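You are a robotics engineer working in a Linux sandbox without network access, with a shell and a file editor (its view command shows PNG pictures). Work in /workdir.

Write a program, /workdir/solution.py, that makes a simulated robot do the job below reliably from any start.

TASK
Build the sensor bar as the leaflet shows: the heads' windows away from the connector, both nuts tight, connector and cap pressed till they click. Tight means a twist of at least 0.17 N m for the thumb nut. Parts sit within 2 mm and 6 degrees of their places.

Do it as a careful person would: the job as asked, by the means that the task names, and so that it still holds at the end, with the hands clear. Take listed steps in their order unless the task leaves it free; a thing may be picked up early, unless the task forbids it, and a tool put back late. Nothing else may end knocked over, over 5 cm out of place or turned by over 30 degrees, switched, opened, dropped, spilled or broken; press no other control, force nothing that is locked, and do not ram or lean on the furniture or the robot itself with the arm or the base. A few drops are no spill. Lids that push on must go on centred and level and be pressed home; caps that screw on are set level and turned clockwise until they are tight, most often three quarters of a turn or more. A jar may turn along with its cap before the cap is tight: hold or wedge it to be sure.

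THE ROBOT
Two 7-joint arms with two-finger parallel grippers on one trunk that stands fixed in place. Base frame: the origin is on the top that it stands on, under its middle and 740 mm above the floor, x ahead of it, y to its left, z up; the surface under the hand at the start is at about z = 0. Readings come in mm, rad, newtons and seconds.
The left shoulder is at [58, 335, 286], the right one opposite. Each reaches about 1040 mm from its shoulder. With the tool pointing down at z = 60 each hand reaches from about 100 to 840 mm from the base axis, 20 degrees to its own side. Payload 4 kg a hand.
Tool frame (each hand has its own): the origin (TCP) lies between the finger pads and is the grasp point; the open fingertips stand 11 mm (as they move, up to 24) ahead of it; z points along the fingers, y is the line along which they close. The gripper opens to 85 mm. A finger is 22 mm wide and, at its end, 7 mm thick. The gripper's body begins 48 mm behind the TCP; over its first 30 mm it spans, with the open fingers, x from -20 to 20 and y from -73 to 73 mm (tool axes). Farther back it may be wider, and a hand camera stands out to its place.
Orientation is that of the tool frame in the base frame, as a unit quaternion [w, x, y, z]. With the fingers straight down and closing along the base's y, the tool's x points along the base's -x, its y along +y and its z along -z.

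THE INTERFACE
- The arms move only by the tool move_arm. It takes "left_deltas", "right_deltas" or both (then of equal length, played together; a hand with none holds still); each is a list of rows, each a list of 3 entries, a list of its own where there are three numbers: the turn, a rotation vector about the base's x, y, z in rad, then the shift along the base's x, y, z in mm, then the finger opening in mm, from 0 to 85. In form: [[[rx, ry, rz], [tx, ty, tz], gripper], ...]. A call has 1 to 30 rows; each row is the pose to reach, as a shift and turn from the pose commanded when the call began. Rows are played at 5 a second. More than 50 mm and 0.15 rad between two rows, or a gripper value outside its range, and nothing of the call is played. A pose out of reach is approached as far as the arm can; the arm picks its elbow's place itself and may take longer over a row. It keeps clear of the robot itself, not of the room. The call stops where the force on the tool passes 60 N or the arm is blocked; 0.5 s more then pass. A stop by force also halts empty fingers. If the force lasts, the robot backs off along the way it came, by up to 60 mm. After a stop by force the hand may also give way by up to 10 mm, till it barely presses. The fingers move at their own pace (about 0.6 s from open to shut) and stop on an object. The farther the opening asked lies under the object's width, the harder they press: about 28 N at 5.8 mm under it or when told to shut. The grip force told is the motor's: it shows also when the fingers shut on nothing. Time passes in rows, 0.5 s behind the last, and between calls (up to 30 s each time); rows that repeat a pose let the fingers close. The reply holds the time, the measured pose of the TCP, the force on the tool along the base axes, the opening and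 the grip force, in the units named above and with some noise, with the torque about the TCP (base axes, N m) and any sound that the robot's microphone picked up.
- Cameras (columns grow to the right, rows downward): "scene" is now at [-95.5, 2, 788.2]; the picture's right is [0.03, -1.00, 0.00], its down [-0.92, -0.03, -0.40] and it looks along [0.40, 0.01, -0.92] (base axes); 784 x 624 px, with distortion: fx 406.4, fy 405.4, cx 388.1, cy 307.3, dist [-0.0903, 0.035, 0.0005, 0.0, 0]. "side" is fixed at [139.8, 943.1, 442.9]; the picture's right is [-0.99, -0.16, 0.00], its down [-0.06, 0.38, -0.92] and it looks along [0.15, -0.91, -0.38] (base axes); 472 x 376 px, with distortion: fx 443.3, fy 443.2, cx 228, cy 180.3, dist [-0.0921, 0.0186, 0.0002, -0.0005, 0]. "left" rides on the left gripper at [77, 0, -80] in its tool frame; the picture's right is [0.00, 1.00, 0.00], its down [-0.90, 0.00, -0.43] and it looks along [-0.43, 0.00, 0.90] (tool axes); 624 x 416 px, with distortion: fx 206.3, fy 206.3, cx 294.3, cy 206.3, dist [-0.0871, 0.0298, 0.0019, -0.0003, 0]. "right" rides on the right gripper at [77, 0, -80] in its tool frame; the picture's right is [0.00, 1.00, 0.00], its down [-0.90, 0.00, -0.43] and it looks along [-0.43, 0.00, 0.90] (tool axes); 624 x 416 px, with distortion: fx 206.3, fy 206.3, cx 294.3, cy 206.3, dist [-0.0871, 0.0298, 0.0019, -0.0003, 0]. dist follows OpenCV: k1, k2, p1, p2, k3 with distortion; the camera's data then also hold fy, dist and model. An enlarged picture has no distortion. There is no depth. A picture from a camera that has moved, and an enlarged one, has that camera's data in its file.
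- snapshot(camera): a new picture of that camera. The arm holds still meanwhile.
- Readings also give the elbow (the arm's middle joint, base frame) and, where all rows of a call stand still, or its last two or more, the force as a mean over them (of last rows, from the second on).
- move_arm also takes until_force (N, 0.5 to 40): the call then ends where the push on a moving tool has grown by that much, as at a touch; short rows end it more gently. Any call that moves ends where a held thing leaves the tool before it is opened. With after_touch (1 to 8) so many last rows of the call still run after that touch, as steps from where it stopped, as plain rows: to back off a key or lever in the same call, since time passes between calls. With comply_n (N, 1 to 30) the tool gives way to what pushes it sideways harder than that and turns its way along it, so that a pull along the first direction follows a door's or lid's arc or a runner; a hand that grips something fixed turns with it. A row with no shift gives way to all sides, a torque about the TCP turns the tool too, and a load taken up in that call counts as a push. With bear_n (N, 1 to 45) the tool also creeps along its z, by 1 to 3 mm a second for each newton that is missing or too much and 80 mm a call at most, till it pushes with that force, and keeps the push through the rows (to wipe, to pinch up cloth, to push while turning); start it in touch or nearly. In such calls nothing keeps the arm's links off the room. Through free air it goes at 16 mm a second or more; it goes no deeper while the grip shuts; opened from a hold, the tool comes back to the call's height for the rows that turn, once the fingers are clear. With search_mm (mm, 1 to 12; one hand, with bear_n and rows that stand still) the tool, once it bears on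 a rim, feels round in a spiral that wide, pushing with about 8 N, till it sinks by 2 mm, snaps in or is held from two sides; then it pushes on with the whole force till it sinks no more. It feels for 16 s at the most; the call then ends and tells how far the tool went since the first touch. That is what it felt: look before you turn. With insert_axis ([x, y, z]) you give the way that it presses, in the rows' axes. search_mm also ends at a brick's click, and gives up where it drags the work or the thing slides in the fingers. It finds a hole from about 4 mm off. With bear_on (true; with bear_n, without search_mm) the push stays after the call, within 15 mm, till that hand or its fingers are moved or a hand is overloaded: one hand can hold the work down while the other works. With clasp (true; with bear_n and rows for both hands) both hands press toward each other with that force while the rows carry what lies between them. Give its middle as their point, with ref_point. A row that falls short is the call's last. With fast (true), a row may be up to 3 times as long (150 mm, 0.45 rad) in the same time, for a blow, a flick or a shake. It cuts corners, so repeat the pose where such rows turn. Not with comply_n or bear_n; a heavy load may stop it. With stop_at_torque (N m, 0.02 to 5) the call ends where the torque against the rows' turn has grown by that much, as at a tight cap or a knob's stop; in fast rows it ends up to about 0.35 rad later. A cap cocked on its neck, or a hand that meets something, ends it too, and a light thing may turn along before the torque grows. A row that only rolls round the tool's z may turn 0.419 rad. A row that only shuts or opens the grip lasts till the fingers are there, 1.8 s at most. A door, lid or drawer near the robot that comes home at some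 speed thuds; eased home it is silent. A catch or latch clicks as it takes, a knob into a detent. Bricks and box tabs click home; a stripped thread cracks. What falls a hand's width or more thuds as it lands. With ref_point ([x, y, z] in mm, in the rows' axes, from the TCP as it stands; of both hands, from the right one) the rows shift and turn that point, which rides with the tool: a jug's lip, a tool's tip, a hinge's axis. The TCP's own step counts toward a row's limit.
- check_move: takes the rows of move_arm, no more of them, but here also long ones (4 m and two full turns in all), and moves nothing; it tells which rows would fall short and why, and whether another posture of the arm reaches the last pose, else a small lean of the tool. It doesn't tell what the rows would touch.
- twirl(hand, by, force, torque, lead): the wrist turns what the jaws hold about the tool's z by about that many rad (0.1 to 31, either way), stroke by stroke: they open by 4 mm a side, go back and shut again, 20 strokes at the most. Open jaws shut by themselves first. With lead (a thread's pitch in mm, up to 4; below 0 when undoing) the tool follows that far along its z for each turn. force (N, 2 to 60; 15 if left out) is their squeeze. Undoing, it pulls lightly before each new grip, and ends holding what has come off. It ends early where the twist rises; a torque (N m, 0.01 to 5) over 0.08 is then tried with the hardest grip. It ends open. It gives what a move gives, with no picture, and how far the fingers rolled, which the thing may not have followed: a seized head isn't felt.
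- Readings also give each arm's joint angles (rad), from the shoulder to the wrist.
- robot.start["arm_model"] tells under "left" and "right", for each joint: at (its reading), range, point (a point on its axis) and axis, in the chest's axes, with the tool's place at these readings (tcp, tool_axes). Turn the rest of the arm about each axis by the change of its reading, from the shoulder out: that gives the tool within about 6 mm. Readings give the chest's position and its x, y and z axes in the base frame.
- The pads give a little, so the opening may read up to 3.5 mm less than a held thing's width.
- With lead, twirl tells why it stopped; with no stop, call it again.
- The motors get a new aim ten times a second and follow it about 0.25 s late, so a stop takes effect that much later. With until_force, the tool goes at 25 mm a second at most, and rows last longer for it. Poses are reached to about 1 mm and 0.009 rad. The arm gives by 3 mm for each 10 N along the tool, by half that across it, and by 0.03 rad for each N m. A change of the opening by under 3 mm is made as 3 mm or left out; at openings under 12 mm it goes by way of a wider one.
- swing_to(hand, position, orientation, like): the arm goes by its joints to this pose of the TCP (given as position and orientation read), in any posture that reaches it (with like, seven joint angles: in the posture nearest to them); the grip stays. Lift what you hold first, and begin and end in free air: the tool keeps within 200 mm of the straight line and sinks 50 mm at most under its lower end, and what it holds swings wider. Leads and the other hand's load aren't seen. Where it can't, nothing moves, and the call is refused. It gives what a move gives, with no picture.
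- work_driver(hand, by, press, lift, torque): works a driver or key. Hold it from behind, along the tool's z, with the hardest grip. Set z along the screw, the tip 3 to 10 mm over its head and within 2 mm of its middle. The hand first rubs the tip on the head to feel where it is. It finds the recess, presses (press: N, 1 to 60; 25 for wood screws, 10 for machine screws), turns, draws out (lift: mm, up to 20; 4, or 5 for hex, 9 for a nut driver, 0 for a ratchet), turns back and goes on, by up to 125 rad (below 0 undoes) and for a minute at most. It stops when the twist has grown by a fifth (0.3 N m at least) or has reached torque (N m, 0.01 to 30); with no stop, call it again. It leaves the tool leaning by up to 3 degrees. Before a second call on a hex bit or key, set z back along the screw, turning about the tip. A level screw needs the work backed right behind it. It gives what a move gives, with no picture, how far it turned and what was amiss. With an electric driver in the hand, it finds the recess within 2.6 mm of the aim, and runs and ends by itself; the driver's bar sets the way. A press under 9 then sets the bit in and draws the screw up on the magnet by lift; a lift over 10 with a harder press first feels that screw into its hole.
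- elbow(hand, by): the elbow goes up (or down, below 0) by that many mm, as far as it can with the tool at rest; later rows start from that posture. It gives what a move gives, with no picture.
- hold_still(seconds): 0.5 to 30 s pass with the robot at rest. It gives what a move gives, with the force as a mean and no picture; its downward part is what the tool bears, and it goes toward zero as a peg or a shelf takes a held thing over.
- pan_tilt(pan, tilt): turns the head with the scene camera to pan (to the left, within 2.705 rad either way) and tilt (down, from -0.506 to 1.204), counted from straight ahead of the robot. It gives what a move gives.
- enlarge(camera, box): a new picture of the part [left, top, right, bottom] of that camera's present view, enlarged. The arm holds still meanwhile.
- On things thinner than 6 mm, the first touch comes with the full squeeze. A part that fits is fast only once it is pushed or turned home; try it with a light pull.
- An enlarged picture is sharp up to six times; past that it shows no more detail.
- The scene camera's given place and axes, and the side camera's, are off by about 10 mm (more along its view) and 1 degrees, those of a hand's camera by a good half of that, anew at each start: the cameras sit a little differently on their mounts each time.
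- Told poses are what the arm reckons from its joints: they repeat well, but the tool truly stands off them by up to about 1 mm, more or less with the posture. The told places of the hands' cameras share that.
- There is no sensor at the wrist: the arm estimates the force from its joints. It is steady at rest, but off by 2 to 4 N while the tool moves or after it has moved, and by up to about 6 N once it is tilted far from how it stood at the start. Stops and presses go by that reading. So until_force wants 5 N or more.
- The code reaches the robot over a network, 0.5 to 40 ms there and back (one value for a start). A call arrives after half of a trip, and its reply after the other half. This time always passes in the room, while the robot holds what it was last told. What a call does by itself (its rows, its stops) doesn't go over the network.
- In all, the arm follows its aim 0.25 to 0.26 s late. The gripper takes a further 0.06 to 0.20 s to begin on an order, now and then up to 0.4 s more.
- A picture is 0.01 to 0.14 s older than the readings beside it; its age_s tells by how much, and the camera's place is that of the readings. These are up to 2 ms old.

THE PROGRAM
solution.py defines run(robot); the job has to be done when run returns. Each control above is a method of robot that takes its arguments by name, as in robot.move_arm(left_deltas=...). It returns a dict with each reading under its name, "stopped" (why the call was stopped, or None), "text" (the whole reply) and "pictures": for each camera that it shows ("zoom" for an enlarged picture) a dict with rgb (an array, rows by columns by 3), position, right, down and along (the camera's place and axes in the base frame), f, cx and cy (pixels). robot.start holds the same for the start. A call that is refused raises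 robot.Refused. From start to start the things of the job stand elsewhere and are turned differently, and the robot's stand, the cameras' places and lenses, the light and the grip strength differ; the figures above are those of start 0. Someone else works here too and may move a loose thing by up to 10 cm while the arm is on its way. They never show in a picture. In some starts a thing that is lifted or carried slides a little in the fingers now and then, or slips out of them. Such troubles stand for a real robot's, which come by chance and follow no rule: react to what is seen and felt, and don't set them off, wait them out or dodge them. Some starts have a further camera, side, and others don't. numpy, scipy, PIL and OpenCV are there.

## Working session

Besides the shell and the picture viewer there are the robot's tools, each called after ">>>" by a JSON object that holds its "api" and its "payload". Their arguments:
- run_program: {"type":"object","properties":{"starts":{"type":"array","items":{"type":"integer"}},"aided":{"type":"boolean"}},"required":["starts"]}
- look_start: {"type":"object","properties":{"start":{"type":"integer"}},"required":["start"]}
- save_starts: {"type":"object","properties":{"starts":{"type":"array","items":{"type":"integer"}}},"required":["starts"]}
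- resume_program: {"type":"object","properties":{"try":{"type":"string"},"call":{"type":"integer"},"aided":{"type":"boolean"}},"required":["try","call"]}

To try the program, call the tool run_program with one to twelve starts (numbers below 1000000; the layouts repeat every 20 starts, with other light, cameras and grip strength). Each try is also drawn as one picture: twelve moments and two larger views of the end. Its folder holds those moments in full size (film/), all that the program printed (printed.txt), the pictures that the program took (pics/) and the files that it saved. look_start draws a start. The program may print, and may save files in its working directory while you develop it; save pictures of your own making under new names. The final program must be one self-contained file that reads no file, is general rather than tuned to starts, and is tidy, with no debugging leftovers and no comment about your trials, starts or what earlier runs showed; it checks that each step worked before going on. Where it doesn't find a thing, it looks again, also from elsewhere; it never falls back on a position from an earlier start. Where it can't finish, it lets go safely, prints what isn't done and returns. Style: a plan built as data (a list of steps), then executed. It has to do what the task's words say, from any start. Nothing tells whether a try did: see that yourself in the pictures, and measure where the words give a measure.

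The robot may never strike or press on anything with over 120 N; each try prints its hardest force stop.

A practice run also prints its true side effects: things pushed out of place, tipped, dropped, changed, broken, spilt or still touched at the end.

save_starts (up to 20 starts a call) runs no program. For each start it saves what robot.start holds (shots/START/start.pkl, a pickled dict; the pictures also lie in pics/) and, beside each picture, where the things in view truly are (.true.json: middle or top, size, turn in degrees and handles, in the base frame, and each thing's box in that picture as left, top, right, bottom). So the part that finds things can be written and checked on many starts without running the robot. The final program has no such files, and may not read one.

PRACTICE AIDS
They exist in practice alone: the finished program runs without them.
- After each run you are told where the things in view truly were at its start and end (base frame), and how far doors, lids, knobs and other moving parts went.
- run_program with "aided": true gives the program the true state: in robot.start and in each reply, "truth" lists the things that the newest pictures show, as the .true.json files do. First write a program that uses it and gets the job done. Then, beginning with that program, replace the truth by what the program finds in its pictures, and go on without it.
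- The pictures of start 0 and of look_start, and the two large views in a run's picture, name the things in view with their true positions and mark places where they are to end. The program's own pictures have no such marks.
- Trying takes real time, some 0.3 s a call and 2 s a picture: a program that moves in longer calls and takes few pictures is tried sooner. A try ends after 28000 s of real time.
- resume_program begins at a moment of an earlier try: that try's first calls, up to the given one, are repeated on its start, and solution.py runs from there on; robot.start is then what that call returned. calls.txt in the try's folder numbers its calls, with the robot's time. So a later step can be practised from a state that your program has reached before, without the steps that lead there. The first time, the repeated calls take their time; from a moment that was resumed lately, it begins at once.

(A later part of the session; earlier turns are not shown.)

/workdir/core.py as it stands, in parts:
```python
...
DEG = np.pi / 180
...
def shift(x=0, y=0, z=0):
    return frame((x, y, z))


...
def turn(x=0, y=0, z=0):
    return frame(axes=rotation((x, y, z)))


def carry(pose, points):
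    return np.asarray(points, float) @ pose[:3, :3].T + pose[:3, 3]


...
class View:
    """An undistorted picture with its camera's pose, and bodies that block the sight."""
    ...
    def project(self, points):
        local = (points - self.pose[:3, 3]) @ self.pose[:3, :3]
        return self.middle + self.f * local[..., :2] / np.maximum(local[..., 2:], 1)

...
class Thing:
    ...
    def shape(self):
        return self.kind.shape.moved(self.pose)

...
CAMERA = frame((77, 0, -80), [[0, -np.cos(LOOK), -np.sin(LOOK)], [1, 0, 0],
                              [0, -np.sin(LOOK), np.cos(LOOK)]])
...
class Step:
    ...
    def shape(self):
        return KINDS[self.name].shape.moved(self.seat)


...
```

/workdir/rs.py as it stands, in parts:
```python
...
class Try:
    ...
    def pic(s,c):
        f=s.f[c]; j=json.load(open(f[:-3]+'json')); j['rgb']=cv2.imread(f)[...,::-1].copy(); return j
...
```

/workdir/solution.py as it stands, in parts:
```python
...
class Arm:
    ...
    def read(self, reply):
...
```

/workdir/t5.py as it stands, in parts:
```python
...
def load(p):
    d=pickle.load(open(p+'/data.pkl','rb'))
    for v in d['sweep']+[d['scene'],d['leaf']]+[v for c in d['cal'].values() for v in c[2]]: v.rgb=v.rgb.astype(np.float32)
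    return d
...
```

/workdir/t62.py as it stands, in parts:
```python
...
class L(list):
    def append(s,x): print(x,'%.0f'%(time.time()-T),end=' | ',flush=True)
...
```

```bash
cd /workdir; cat src/e_arm.py
```

```text
# ---------------------------------------------------------------- arms

DOWN = turn(y=np.pi)
LOOK = 25.5 * DEG
CAMERA = frame((77, 0, -80), [[0, -np.cos(LOOK), -np.sin(LOOK)], [1, 0, 0],
                              [0, -np.sin(LOOK), np.cos(LOOK)]])
WRIST = 309.5           # from the wrist's bend to the TCP
FINGER = 11             # half a finger's width
OPEN = 85
GIVE = 0.4              # how far the arm gives for each newton along the fingers


def fingertip(opening):
    """How far the fingertips stand ahead of the TCP at this opening."""
    return 0.97 * np.sqrt(57.15 ** 2 - (opening / 2 - 4.9) ** 2) - 30.95


def hand_solids(opening):
    """Fingers, links and palm in the tool's frame."""
    tip, gap = fingertip(opening), opening / 2
    solids = [slab(76, 86, -150, -58)]
    for side in (-1, 1):
        finger = [(FINGER, gap, tip), (FINGER, gap + 7, tip), (FINGER, gap + 14, tip - 9),
                  (FINGER, gap + 14, tip - 40), (FINGER, gap, tip - 40)]
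        links = [(14, gap, tip - 38), (14, gap + 32, tip - 41), (20, 73, -62), (20, 4, -75),
                 (20, gap, tip - 50)]
        solids += [Solid([(x * half, side * y, z) for half, y, z in corners for x in (-1, 1)])
                   for corners in (finger, links)]
    return solids


@functools.lru_cache(64)
def hand_points(opening):
    """Points on the hand's skin in the tool's frame, and the room that each needs."""
    tip, gap = fingertip(opening), opening / 2
    fingers = [(x, side * (gap + y), tip - back) for side in (-1, 1) for x in np.linspace(-11, 11, 5)
               for y, back in ((0, 0), (3.5, 0), (7, 0), (0, 9), (13, 9), (0, 22), (13, 22), (13, 36))]
    links = [(x, side * y, z) for side in (-1, 1) for x in (-15, 0, 15)
             for y, z in ((gap + 16, tip - 40), (gap + 31, tip - 43), (72, -60))]
    body = [circle(45, z, corners=10) for z in (-75, -120, -170, -220)]
    boxes = [oblong(34, 30, z, 86)[::2] for z in (-75, -112)] + [
        oblong(26, 40, z, -50)[::2] for z in (-72, -120)] + [oblong(30, 90, -155, 58)[::2]]
    rest = np.concatenate([links] + body + boxes)
    return np.r_[fingers, rest], np.r_[np.full(len(fingers), 0.6), np.full(len(rest), 5.0)]


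def skin(shape):
    """Points on the box around a shape."""
    low, high = shape.points.min(0), shape.points.max(0)
    return np.array(list(itertools.product(*(
        np.linspace(a, b, int((b - a) / 25) + 2) for a, b in zip(low, high)))))


def above(point, yaw, lean=0):
    """The tool at a point, pointing down, its camera toward yaw + 180 degrees and raised by lean."""
    return frame(point) @ turn(z=yaw) @ DOWN @ turn(y=lean)


class Arm:
    """One arm with its hand and camera."""

    def __init__(self, robot, side):
        self.robot, self.side = robot, side
        self.outward = 1 if side == "left" else -1
        model = robot.start["arm_model"][side]
        chest = frame(robot.start["chest position"], np.transpose(robot.start["chest axes"]))
        self.zero = np.array(model["at"])
        self.limits = np.array(model["range"]) + (0.1, -0.1)
        self.limits[3] = 0.3, model["range"][3][1] - 0.05
        self.pivots = carry(chest, model["point"])
        self.hinges = unit(np.array(model["axis"]) @ chest[:3, :3].T)
        self.end = chest @ frame(model["tcp"], np.transpose(model["tool_axes"]))
        self.foot = self.pivots[0] * (1, 1, 0)
        self.camera = CAMERA        # the camera's told pose in the tool's frame
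        self.mount_error = np.eye(4)
        self.bar = None             # the bar's pose by this arm's reckoning
        self.gains = 1              # the camera's colour balance
        self.load = None            # the thing in the fingers, with its pose in the tool's frame
        self.held = 0               # the opening that the load was taken with
        self.taken = None           # the load's pose as it was taken, or has slid to
        self.lean = 0               # the lean with which the tool is to set it down
        self.clicked = False        # whether something has been heard to snap in
        self.bias = np.zeros(3)     # from the told TCP to where the camera's data put it
        self.order = OPEN           # the opening that was last asked for
        self.read(robot.start)
        self.aim = self.pose        # the pose that was last asked for

    # kinematics

    def chain(self, joints):
        """The joints' places and axes, and the tool's pose, at these angles."""
        axes, place = np.eye(3), np.zeros(3)
        pivots, hinges = np.empty((7, 3)), np.empty((7, 3))
        for i, angle in enumerate(joints - self.zero):
            pivots[i], hinges[i] = axes @ self.pivots[i] + place, axes @ self.hinges[i]
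            axes = axes @ rotation(self.hinges[i] * angle)
            place = pivots[i] - axes @ self.pivots[i]
        return pivots, hinges, frame(place, axes) @ self.end

    def solve(self, pose, seed):
        """Joint angles near the seed, with its elbow roll, that reach a pose; or None."""
        joints, free = np.array(seed, float), [0, 1, 3, 4, 5, 6]
        for _ in range(25):
            pivots, hinges, tool = self.chain(joints)
            miss = between(tool, pose) * (1, 1, 1, 300, 300, 300)
            if norm(miss) < 0.2:
                inside = (joints > self.limits[:, 0]) & (joints < self.limits[:, 1])
                return joints if inside.all() and abs(joints[5]) > 0.2 else None
            slope = np.c_[np.cross(hinges, tool[:3, 3] - pivots), 300 * hinges][free]
            step = np.linalg.solve(slope @ slope.T + 25 * np.eye(6), slope @ miss)
            joints[free] += step / max(1, 1.5 * abs(step[:5]).max())
            joints = (joints + np.pi) % (2 * np.pi) - np.pi
        return None

    def postures(self, pose):
        """Joint angles that reach a pose with the elbow up and the wrist not turned over."""
        reach = carry(pose, (0, 0, -WRIST)) - self.foot - (0, 0, 286)
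        if not 238 < norm(reach) < 728:
            return
        bend = np.arccos((reach @ reach - 421 ** 2 - 314 ** 2) / (2 * 421 * 314))
        lean = np.arccos(reach[2] / norm(reach)) - np.arcsin(314 * np.sin(bend) / norm(reach))
        swing = -self.outward * np.arctan2(reach[1], reach[0])
        for roll in (0, -0.5, 0.5, -1, 1):
            joints = self.solve(pose, [swing + roll / 2, lean, roll, bend, 0, 1, 0])
            if joints is not None and abs(joints[4]) < 1.8:
                yield joints

    def effort(self, joints):
        """How far a posture is from the present one, and from a plain one."""
        return norm((joints - self.joints) * (1, 1, 1, 1, 1, 1, 0.3)) + abs(joints[2])

    def links(self, joints):
        """Balls along the arm from the shoulder to the wrist, as x, y, z, radius."""
        pivots, _, tool = self.chain(joints)
        corners = [pivots[1], pivots[3], pivots[5], carry(tool, (0, 0, -200))]
        line = np.concatenate([np.linspace(a, b, n, endpoint=False)
                               for a, b, n in zip(corners, corners[1:], (8, 7, 3))])
        return np.c_[line, np.r_[75, 68, np.full(5, 58), 62, 65, np.full(6, 52), 58, 50, 48]], tool

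    def outline(self):
        """Points on the hand and its load in the tool's frame, and the room that each needs."""
        points, room = hand_points(self.opening)
        if self.load:
            load = skin(self.load.shape)
            points, room = np.r_[points, load], np.r_[room, np.full(len(load), 2.0)]
        return points, room

    # motion

    def ask(self, control, **arguments):
        try:
            return control(**arguments)
        except self.robot.Refused as why:
            raise NoWay(f"the robot has refused: {why}") from None

    def read(self, reply):
        w, x, y, z = reply[self.side + "_orientation"]
        self.pose = frame(self.bias + reply[self.side + "_position"],
                          Rotation.from_quat([x, y, z, w]).as_matrix())
        self.joints = np.array(reply[self.side + "_joint angles"])
        self.opening = reply[self.side + "_opening"]
        self.force = np.array(reply[self.side + "_force"])
        self.stopped, self.text = reply["stopped"], reply["text"]
        self.clicked |= bool(re.search(r"heard:.*(snap|click)", self.text))

    def feel_load(self):
        if self.load and self.opening < self.held - 4:
            raise Trouble(f"the {self.load.name} has slipped out of the fingers")

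    def play(self, steps, **how):
        """Plays steps from the aim; tells whether they ran to their end."""
        rows = [[list(step[3:]), list(step[:3]), float(self.order)] for step in steps]
        self.read(self.ask(self.robot.move_arm, **{self.side + "_deltas": rows}, **how))
        last = steps[-1]
        if self.stopped and "row's line" in self.stopped and norm(last[:3]) > 0:
            last = last * (between(self.aim, self.pose)[:3] @ last[:3]) / (last[:3] @ last[:3])
        self.aim = nudge(self.aim, last)
        miss = between(self.aim, self.pose)
        if norm(miss[:3]) > 3 or norm(miss[3:]) > 0.03:
            self.aim = self.pose
        elif not how:
            self.aim = nudge(self.aim, 0.3 * miss)
        self.feel_load()
        return not self.stopped

    def slide(self, pose, pace=30, **how):
        """Moves straight to a pose, `pace` mm a row; tells whether it got there."""
        step = between(self.aim, pose)
        count = int(np.clip(np.ceil(norm(step[:3]) / pace), 1, 28))
        count = max(count, int(np.ceil(norm(step[3:]) / 0.12)))
        steps = [step * (i + 1) / count for i in range(count)]
        return self.play(steps + [step], **how) and apart(self.pose, pose) < 4

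    def go(self, pose, pace=30, **how):
        if not (self.slide(pose, pace, **how) or not self.stopped and self.slide(pose, pace, **how)):
            raise Trouble(f"the {self.side} hand stopped short: {self.stopped}")

    def wiggle(self, pose):
        """Creeps to a pose, swaying a little along the line of the grip."""
        step, sway = between(self.aim, pose), np.r_[0.9 * self.aim[:3, 1], 0, 0, 0]
        self.play([step * row / 24 + sway * np.sin(row * np.pi / 2) for row in range(1, 25)], until_force=10)

    def bear(self, force, **how):
        """Presses along the fingers with this force, then eases off."""
        self.play([np.zeros(6)] * 2, bear_n=force, **how)
        self.aim = self.pose @ shift(z=GIVE * max(0, -self.force @ self.pose[:3, 2] - 2))
        self.slide(self.pose)

    def grip(self, opening):
        self.order = opening
        self.play([np.zeros(6)] * 2)

    def release(self):
        """Opens the fingers and draws back."""
        self.load = None
        self.grip(self.held + 10)
        self.go(self.aim @ shift(z=-30), 10)
        self.go(shift(z=60) @ self.aim)

    def twirl(self, torque):
        """Turns the load clockwise by a few strokes; gives the twist at which it has stopped, or 0."""
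        self.read(self.ask(self.robot.twirl, hand=self.side, by=10, force=15, torque=torque, lead=PITCH))
        self.aim, stopped = self.pose, self.stopped or ""
        self.grip(self.held + 10)
        if "shut on nothing" in stopped:
            raise Trouble(f"the fingers have lost the {self.load.name}")
        slipped = re.search(r"at about ([\d.]+) N m", stopped)
        return torque if "rose to the torque" in stopped else float(slipped[1]) if slipped else 0

    def swings(self, postures):
        """Goes through these postures; tells whether the robot had a way to each."""
        for joints in postures:
            pose = self.chain(joints)[2]
            x, y, z, w = Rotation.from_matrix(pose[:3, :3]).as_quat()
            try:
                self.read(self.ask(self.robot.swing_to, hand=self.side, position=list(pose[:3, 3]),
                                   orientation=[w, x, y, z], like=list(joints)))
            except NoWay:
                return False
            self.aim = self.pose
            self.feel_load()
            if self.stopped:
                raise Trouble(f"the {self.side} arm was stopped: {self.stopped}")
        return True

    # pictures

    def look(self, points):
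        """An enlarged picture of these points."""
        box = box_around(self.robot.start["pictures"][self.side],
                         self.pose @ self.camera @ self.mount_error, points)
        view = View(self.ask(self.robot.enlarge, camera=self.side, box=box)["pictures"]["zoom"],
                    self.mount_error, self.gains)
        view.tool = view.told @ inv(self.camera)
        view.bias = self.bias + view.tool[:3, 3] - self.pose[:3, 3]
        change = 0.5 * (view.bias - self.bias)
        self.bias = self.bias + change
        self.pose, self.aim = frame(change) @ self.pose, frame(change) @ self.aim
        view.blinds = [solid.moved(view.tool) for solid in hand_solids(self.opening)]
        return view

    def place_camera(self, views):
        """Corrects the camera's place on the hand by the part of these views' bias that turns with the tool."""
        slopes = [np.c_[view.tool[:3, :3], np.eye(3)] for view in views] + [0.3 * np.eye(6)[3:]]
        biases = [view.bias for view in views] + [np.zeros(3)]
        offset = np.linalg.lstsq(np.concatenate(slopes), np.concatenate(biases), rcond=None)[0][:3]
        if norm(offset) > 1.1:
            self.camera = frame(offset) @ self.camera


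def box_around(lens, camera, points):
    """The part of a camera's plain picture that shows these points."""
    size = np.array(lens["rgb"].shape[1::-1])
    local = carry(inv(camera), points)
    flat = np.clip(local[:, :2] / np.maximum(local[:, 2:], 1), -1.7, 1.7)
    square = np.minimum((flat ** 2).sum(1, keepdims=True), 3.5)
    k1, k2 = lens.get("dist", (0, 0))[:2]
    pixels = flat * (1 + k1 * square + k2 * square ** 2) * lens["f"] + (lens["cx"], lens["cy"])
    low = np.clip(pixels.min(0) - 4, 0, size - 40)
    high = np.clip(pixels.max(0) + 4, low + 10, size)
    grow = np.maximum(size / 7 - (high - low), 0) / 2
    return [int(edge) for edge in np.r_[np.maximum(low - grow, 0), np.minimum(high + grow, size)]]
```

```bash
cd /workdir; cat > t90.py <<'E'
import cv2,glob,json,numpy as np,re
# leaflet crops from each try's first enlarged scene picture
ims=[]
for d in sorted(glob.glob('runs/06[78]_start*'),key=lambda d:d[-4:]):
    f=sorted(glob.glob(d+'/pics/*_zoom.png'),key=lambda f:int(f.split('/')[-1].split('_')[0]))[0]
    im=cv2.imread(f); j=json.load(open(f[:-3]+'json'))
    print(d,f.split('/')[-1],im.shape,np.round(j['position']))
E
python t90.py | head -4; grep -h leaflet -A6 shots/3/pics/000_scene.true.json | head -30; cat > t91.py <<'E'
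from rs import *
T=Try('067_start1018')
calls=[l.split() for l in open(T.d+'/calls.txt')]
for c in T.f:
    if 300<c<520:
        j=T.pic(c); v=View(j,np.eye(4)); t=v.told@inv(CAMERA); print(c,calls[c-1][1],np.round(t[:3,3]),np.round(t[:3,2],2))
E
python t91.py
```

```text
runs/068_start1000 009_zoom.png (630, 784, 3) [-95.  -0. 788.]
runs/067_start1001 009_zoom.png (630, 784, 3) [-95.   0. 788.]
runs/067_start1002 009_zoom.png (630, 784, 3) [-95.  -0. 788.]
runs/067_start1003 011_zoom.png (630, 784, 3) [-95.  -0. 788.]
310 655.0 [202. -95. 216.] [-0. -0. -1.]
312 666.4 [227.  40. 120.] [-0. -0. -1.]
313 666.7 [227.  39. 120.] [-0. -0. -1.]
315 670.6 [304. -18. 149.] [-0.  0. -1.]
316 681.5 [304. -19. 150.] [-0. -0. -1.]
326 707.8 [198.  36. 121.] [ 0.54 -0.46 -0.71]
328 711.4 [199.  36.  51.] [ 0.55 -0.45 -0.71]
337 730.7 [139. 134.  68.] [-0.83  0.   -0.56]
344 742.3 [ 93. 135. 132.] [-0. -0. -1.]
345 742.6 [ 93. 135. 132.] [-0. -0. -1.]
348 746.9 [120. 135. 145.] [-0.  0. -1.]
350 750.5 [121. 136.  73.] [-0. -0. -1.]
361 768.9 [213.  48. 217.] [-0.  0. -1.]
363 777.6 [195. 145. 121.] [-0. -0. -1.]
364 777.8 [194. 145. 122.] [-0. -0. -1.]
367 784.1 [194. 115. 132.] [-0.  0. -1.]
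369 787.7 [193. 115.  61.] [ 0.  0. -1.]
377 802.8 [117. 132.  64.] [ 0.23  0.13 -0.96]
384 812.4 [148. 135. 122.] [-0.  0. -1.]
385 812.7 [148. 135. 122.] [-0.  0. -1.]
388 818.9 [123. 134. 132.] [ 0.  0. -1.]
390 822.6 [124. 133.  61.] [ 0. -0. -1.]
399 837.6 [356. 222.  63.] [ 0.22  0.13 -0.97]
411 864.4 [380. 245. 121.] [ 0.  0. -1.]
412 864.6 [380. 245. 121.] [ 0.  0. -1.]
415 879.9 [401. 249. 114.] [-0.71 -0.41 -0.57]
417 883.4 [402. 249.  44.] [-0.71 -0.41 -0.57]
426 902.7 [442. 242.  69.] [ 0.34  0.6  -0.72]
433 914.0 [470. 235. 131.] [-0.  0. -1.]
434 914.2 [470. 235. 131.] [-0.  0. -1.]
437 918.7 [449. 256. 143.] [ 0. -0. -1.]
439 922.3 [449. 255.  73.] [-0.    0.01 -1.  ]
449 934.5 [315. -95. 118.] [ 0.    0.01 -1.  ]
451 937.1 [315. -94.  72.] [-0.  0. -1.]
452 937.2 [315. -95.  72.] [-0.  0. -1.]
463 965.8 [315. -92. 138.] [ 0.    0.01 -1.  ]
464 965.9 [315. -92. 138.] [ 0.    0.01 -1.  ]
466 969.5 [342. -69. 155.] [-0.  0. -1.]
467 969.6 [342. -69. 155.] [-0.  0. -1.]
469 971.6 [342. -33. 154.] [-0. -0. -1.]
470 971.7 [342. -33. 154.] [-0. -0. -1.]
472 973.7 [342.   3. 155.] [-0. -0. -1.]
473 973.7 [342.   3. 155.] [-0. -0. -1.]
475 975.9 [342.  39. 155.] [-0. -0. -1.]
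476 976.0 [342.  39. 155.] [-0. -0. -1.]
480 983.4 [577. 205. 189.] [-0.01 -0.   -1.  ]
481 983.5 [577. 205. 189.] [-0.01 -0.   -1.  ]
484 988.2 [576. 268. 131.] [-0. -0. -1.]
486 991.8 [576. 268.  61.] [ 0. -0. -1.]
496 1010.3 [369.  15. 102.] [ 0.    0.01 -1.  ]
497 1010.4 [369.  15. 102.] [ 0.    0.01 -1.  ]
499 1014.0 [315.  14.  99.] [-0.01  0.01 -1.  ]
500 1014.0 [315.  14.  99.] [-0.01  0.01 -1.  ]
503 1016.7 [314.  15.  91.] [-0.01 -0.   -1.  ]
506 1023.0 [315.  15.  80.] [-0.01 -0.   -1.  ]
509 1029.6 [315.  15.  71.] [-0.01 -0.   -1.  ]
514 1037.1 [315.  15. 136.] [-0.01 -0.01 -1.  ]
515 1037.2 [315.  15. 136.] [-0.01 -0.01 -1.  ]
```

```bash
cd /workdir; cat > t92.py <<'E'
from rs import *
T=Try('067_start1018'); ims=[]
for c in [c for c in T.f if 326<=c<=452]:
    im=cv2.imread(T.f[c]); cv2.putText(im,str(c),(5,35),0,1.2,(0,0,255),3); ims.append(cv2.resize(im,(300,int(300*im.shape[0]/im.shape[1]))))
ims=[cv2.resize(i,(280,220)) for i in ims]
while len(ims)%6: ims.append(0*ims[0])
cv2.imwrite('v/s.png',np.vstack([np.hstack(ims[i:i+6]) for i in range(0,len(ims),6)]))
E
python t92.py; cat > t93.py <<'E'
import cv2,glob,json,numpy as np
ims=[]
for d in sorted(glob.glob('runs/06[78]_start*'),key=lambda d:d[-4:]):
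    n=int(d[-4:])%20
    tr=json.load(open(f'shots/{n}/pics/000_scene.true.json'))
    things=tr if isinstance(tr,list) else tr.get('things',tr)
    lf=[t for t in things if 'leaflet' in json.dumps(t)]
    f=sorted(glob.glob(d+'/pics/*_zoom.png'),key=lambda f:int(f.split('/')[-1].split('_')[0]))[0]
    if n==0: print(lf,f)
    ims.append(cv2.imread(f))
cv2.imwrite('v/s2.png',ims[0])
E
python t93.py
```

```text
[{'name': 'leaflet', 'centre': [611.0, -48.0, 133.0], 'size': [420.0, 193.0, 265.0], 'yaw': -94.0, 'tilt': 0, 'foot_top_z': [0.0, 265.0], 'box': [313, 40, 531, 199]}] runs/068_start1000/pics/009_zoom.png
```

View /workdir/v/s.png

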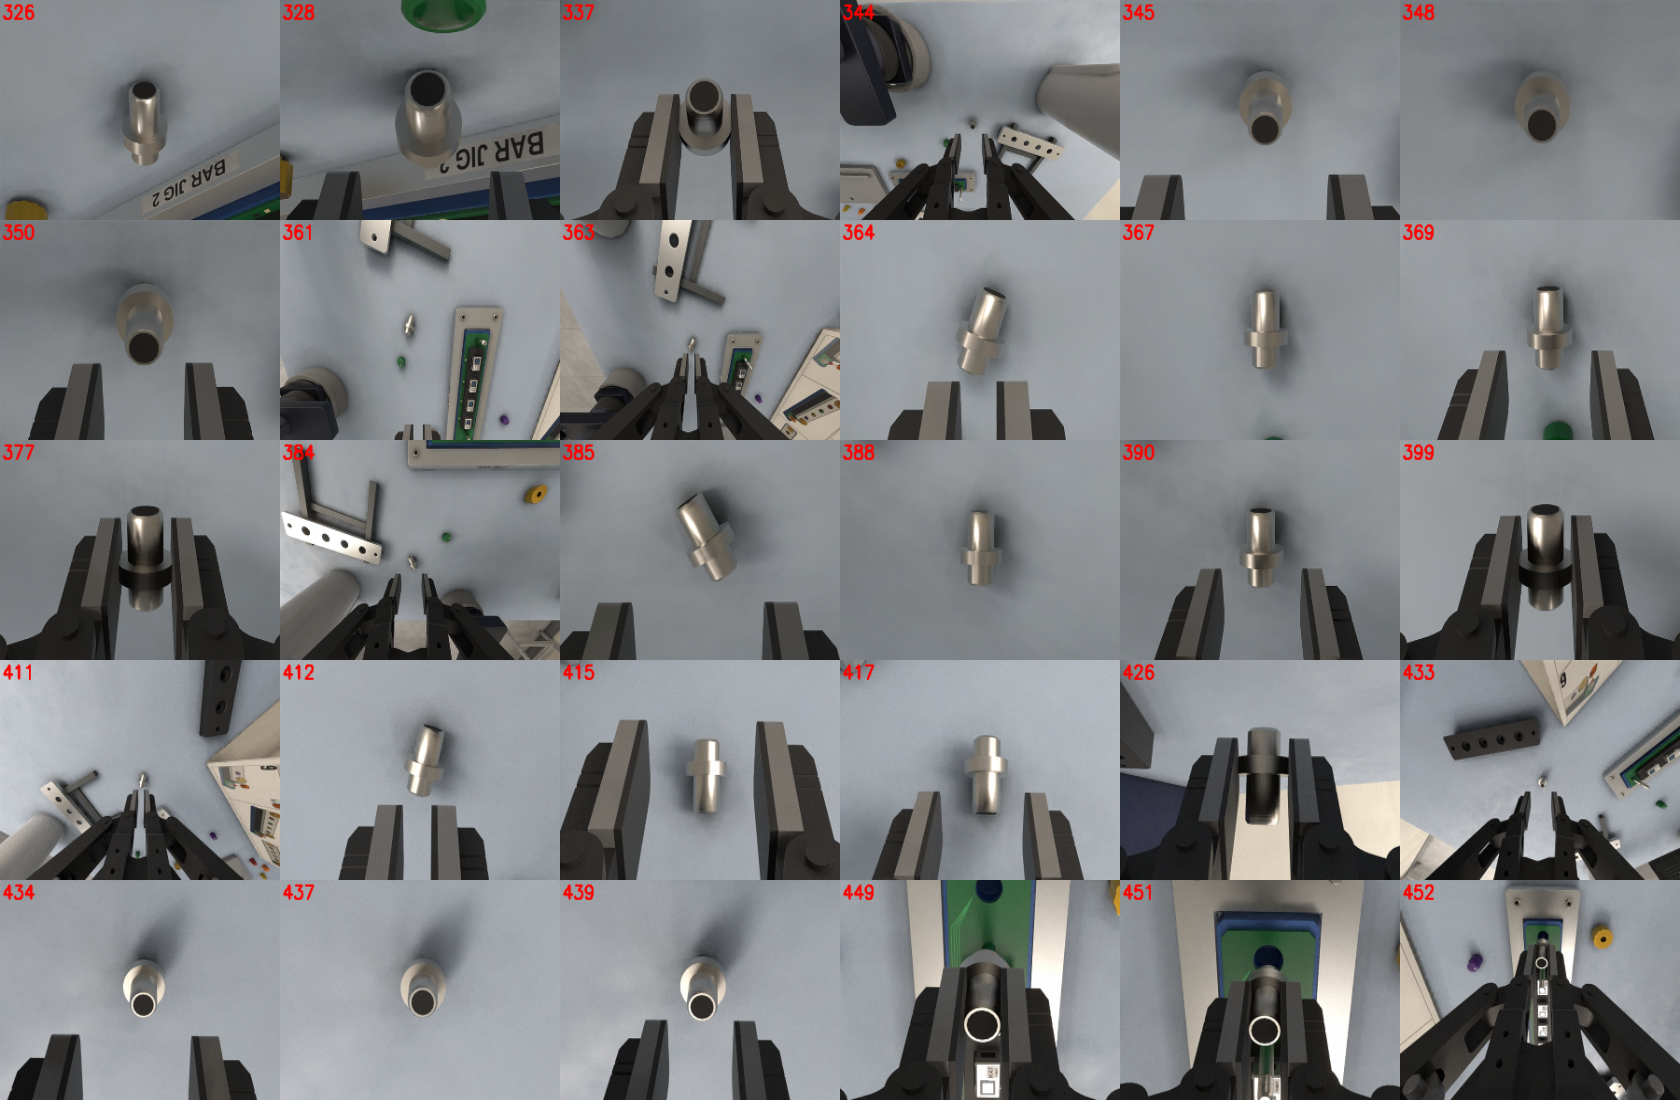

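View /workdir/v/s2.png

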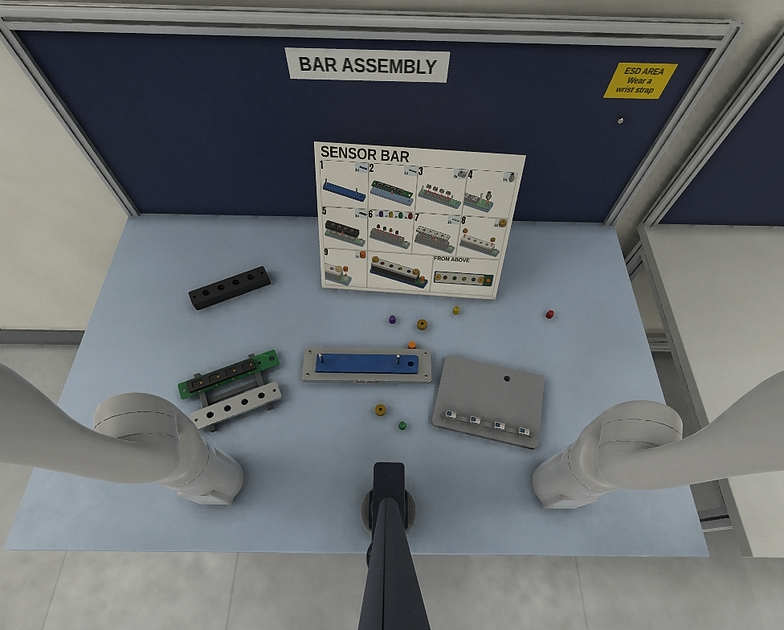

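```bash
cd /workdir; cat > t94.py <<'E'
from rs import *
ims=[]
for d in sorted(glob.glob('runs/06[78]_start*'),key=lambda d:d[-4:]):
    n=int(d[-4:])%20
    tr=json.load(open(f'shots/{n}/pics/000_scene.true.json'))
    things=tr if isinstance(tr,list) else tr.get('things',tr)
    lf=[t for t in things if t['name']=='leaflet'][0]
    f=sorted(glob.glob(d+'/pics/*_zoom.png'),key=lambda f:int(f.split('/')[-1].split('_')[0]))[0]
    j=json.load(open(f[:-3]+'json')); j['rgb']=cv2.imread(f)[...,::-1].copy(); v=View(j,np.eye(4))
    P=shift(*lf['centre'][:2])@turn(z=lf['yaw']*DEG)@shift(y=-96)@shift(z=6)@turn(x=60*DEG)
    a,b=np.meshgrid(np.linspace(-70,230,400),np.linspace(130,-30,213))
    px=v.project(carry(P,np.stack([a,b,0*a],-1))).astype(np.float32)
    im=cv2.remap(cv2.imread(f),px,None,cv2.INTER_CUBIC); cv2.putText(im,d[-4:],(3,18),0,0.6,(0,0,255),2); ims.append(im)
cv2.imwrite('v/s.png',np.vstack([np.hstack(ims[i:i+4]) for i in range(0,20,4)]))
E
python t94.py; ls v | head -80 | tr '\n' ' '; ls *.png 2>/dev/null | head
```

```text
033_start302.png 033_start305.png 033_start309.png 033_start314.png a.jpg a.png b.jpg b.png c.png d.png n560.png n589.png n594.png n621.png n624.png n626.png n631.png n634.png n636.png n641.png n644.png n646.png rboard562.png rboard591.png rcover562.png rcover568.png s.png s2.png solution_044.py solution_046.py solution_049.py solution_057.py solution_060.py solution_067.py Traceback (most recent call last):
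  File "/workdir/t94.py", line 7, in <module>
    lf=[t for t in things if t['name']=='leaflet'][0]
       ~~~~~~~~~~~~~~~~~~~~~~~~~~~~~~~~~~~~~~~~~~~^^^
IndexError: list index out of range
```

View /workdir/v/s.png

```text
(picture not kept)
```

```bash
cd /workdir; cat > t94.py <<'E'
from rs import *
ims=[]
for d in sorted(glob.glob('runs/06[78]_start*'),key=lambda d:d[-4:]):
    n=int(d[-4:])%20
    lf=None
    for g in glob.glob(f'shots/{n}/pics/*.true.json'):
        tr=json.load(open(g)); things=tr if isinstance(tr,list) else tr.get('things',tr)
        lf=lf or next((t for t in things if t['name']=='leaflet'),None)
    f=sorted(glob.glob(d+'/pics/*_zoom.png'),key=lambda f:int(f.split('/')[-1].split('_')[0]))[0]
    j=json.load(open(f[:-3]+'json')); j['rgb']=cv2.imread(f)[...,::-1].copy(); v=View(j,np.eye(4))
    if lf is None:
        print('none',n); im=cv2.resize(cv2.imread(f)[200:330,250:560],(400,213),interpolation=cv2.INTER_CUBIC)
    else:
        P=shift(*lf['centre'][:2])@turn(z=lf['yaw']*DEG)@shift(y=-96)@shift(z=6)@turn(x=60*DEG)
        a,b=np.meshgrid(np.linspace(-70,230,400),np.linspace(130,-30,213))
        px=v.project(carry(P,np.stack([a,b,0*a],-1))).astype(np.float32)
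        im=cv2.remap(cv2.imread(f),px,None,cv2.INTER_CUBIC)
    cv2.putText(im,d[-4:],(3,18),0,0.6,(0,0,255),2); ims.append(im)
cv2.imwrite('v/s3.png',np.vstack([np.hstack(ims[i:i+4]) for i in range(0,20,4)]))
E
python t94.py
```

```text
none 3
none 4
none 6
none 7
none 8
none 9
none 11
none 13
none 14
none 19
```

View /workdir/v/s3.png

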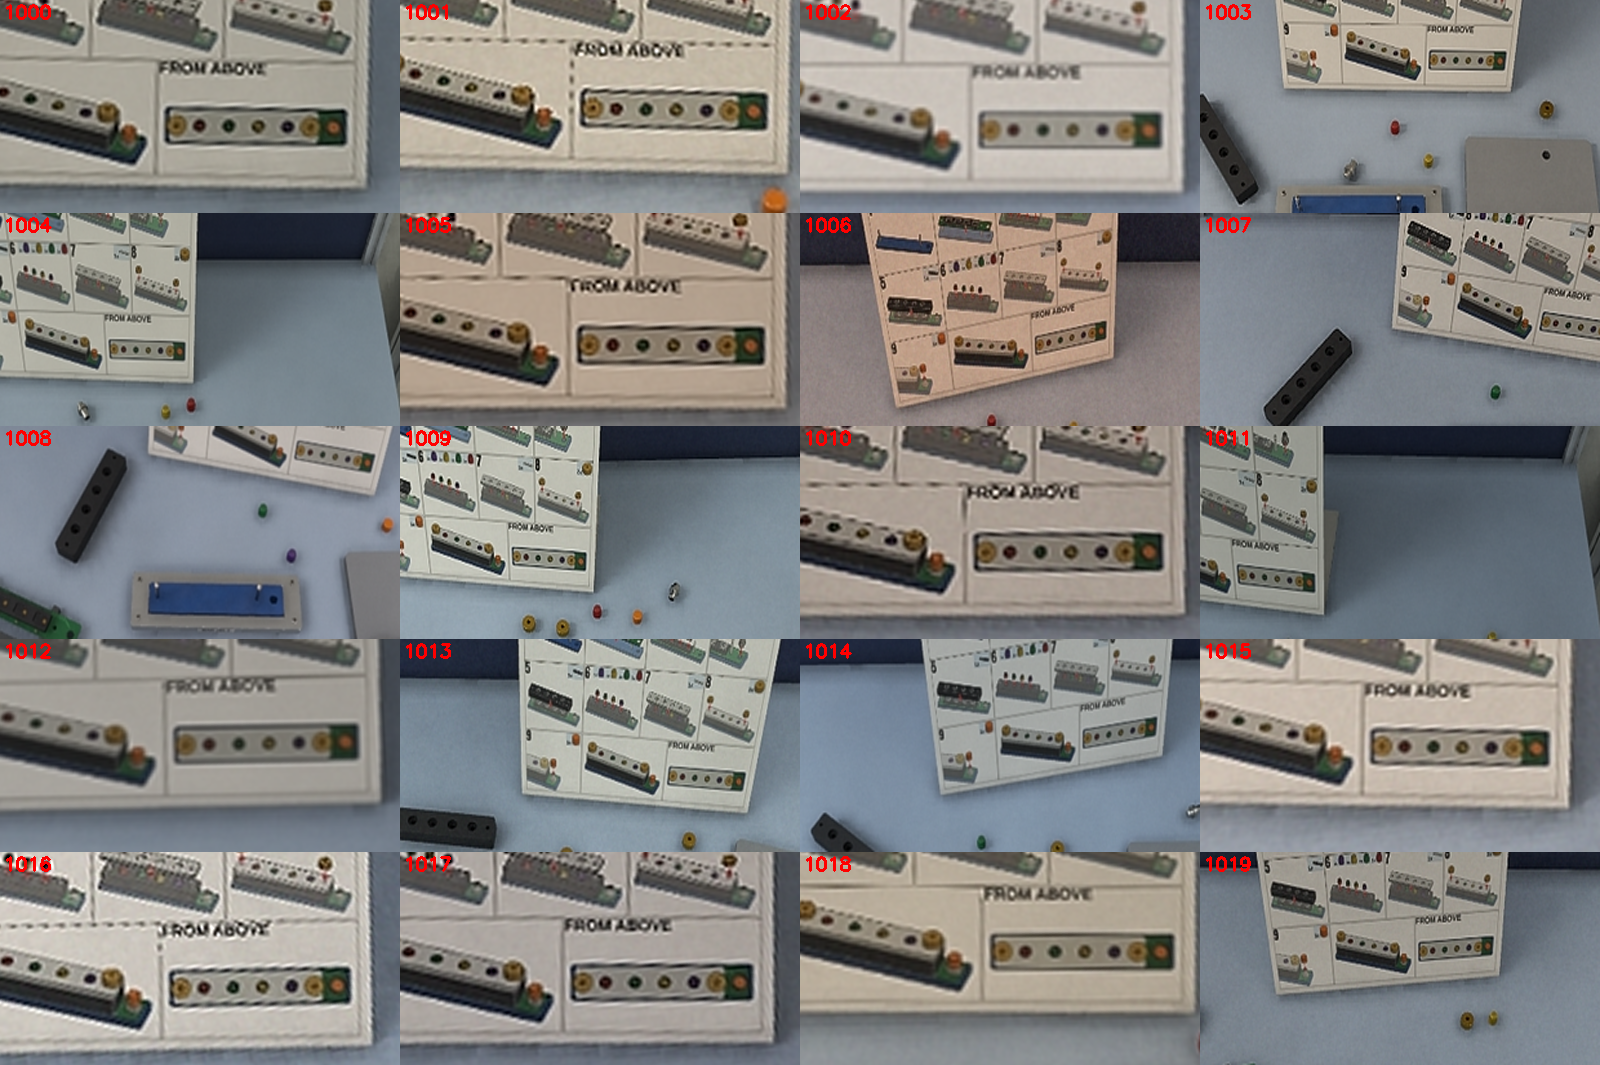

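```bash
cd /workdir; cmp solution.py runs/068_start1019/solution.py && cmp solution.py runs/067_start1002/solution.py && echo same; grep -n -i 'truth\|open(\|pickle\|imwrite\|imread\|debug\|todo\|print(\|trial\|start [0-9]\|earlier' solution.py; python - <<'E'
import ast,re
src=open('/workdir/solution.py').read(); t=ast.parse(src)
names=[n.name for n in ast.walk(t) if isinstance(n,(ast.FunctionDef,ast.ClassDef))]+[x.id for n in t.body if isinstance(n,ast.Assign) for tg in n.targets for x in ast.walk(tg) if isinstance(x,ast.Name)]
print('unused:',[n for n in set(names) if len(re.findall(r'\b'+n+r'\b',src))<2])
E
cat runs/06[78]_start*/printed.txt | grep -v built | sed 's/.*: the//' | sort | uniq -c; for k in slipped "where it was" "met something"; do echo "$k: $(grep -l "$k" runs/06[78]_start*/printed.txt | wc -l) tries, $(cat runs/06[78]_start*/printed.txt | grep -c "$k") times"; done
```

```text
same
1965:            print(f"Trouble with the {step.name}: {trouble}.")
1975:        print(f"Giving up: {trouble}.")
1982:        print(f"Not fitted: {left}." if left else "The sensor bar is built.")
unused: ['__add__', '__post_init__']
      1  baffle has slipped out of the fingers.
      1  baffle isn't where it was.
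      1  board isn't where it was.
      5  connector has slipped out of the fingers.
      1  connector isn't where it was.
      1  fingers have met something on their way to the board.
      1  fingers have met something on their way to the green lens.
      2  nut has slipped out of the fingers.
      3  nut isn't where it was.
      1  red lens isn't where it was.
      1  yellow lens has slipped out of the fingers.
slipped: 4 tries, 9 times
where it was: 7 tries, 7 times
met something: 2 tries, 2 times
```

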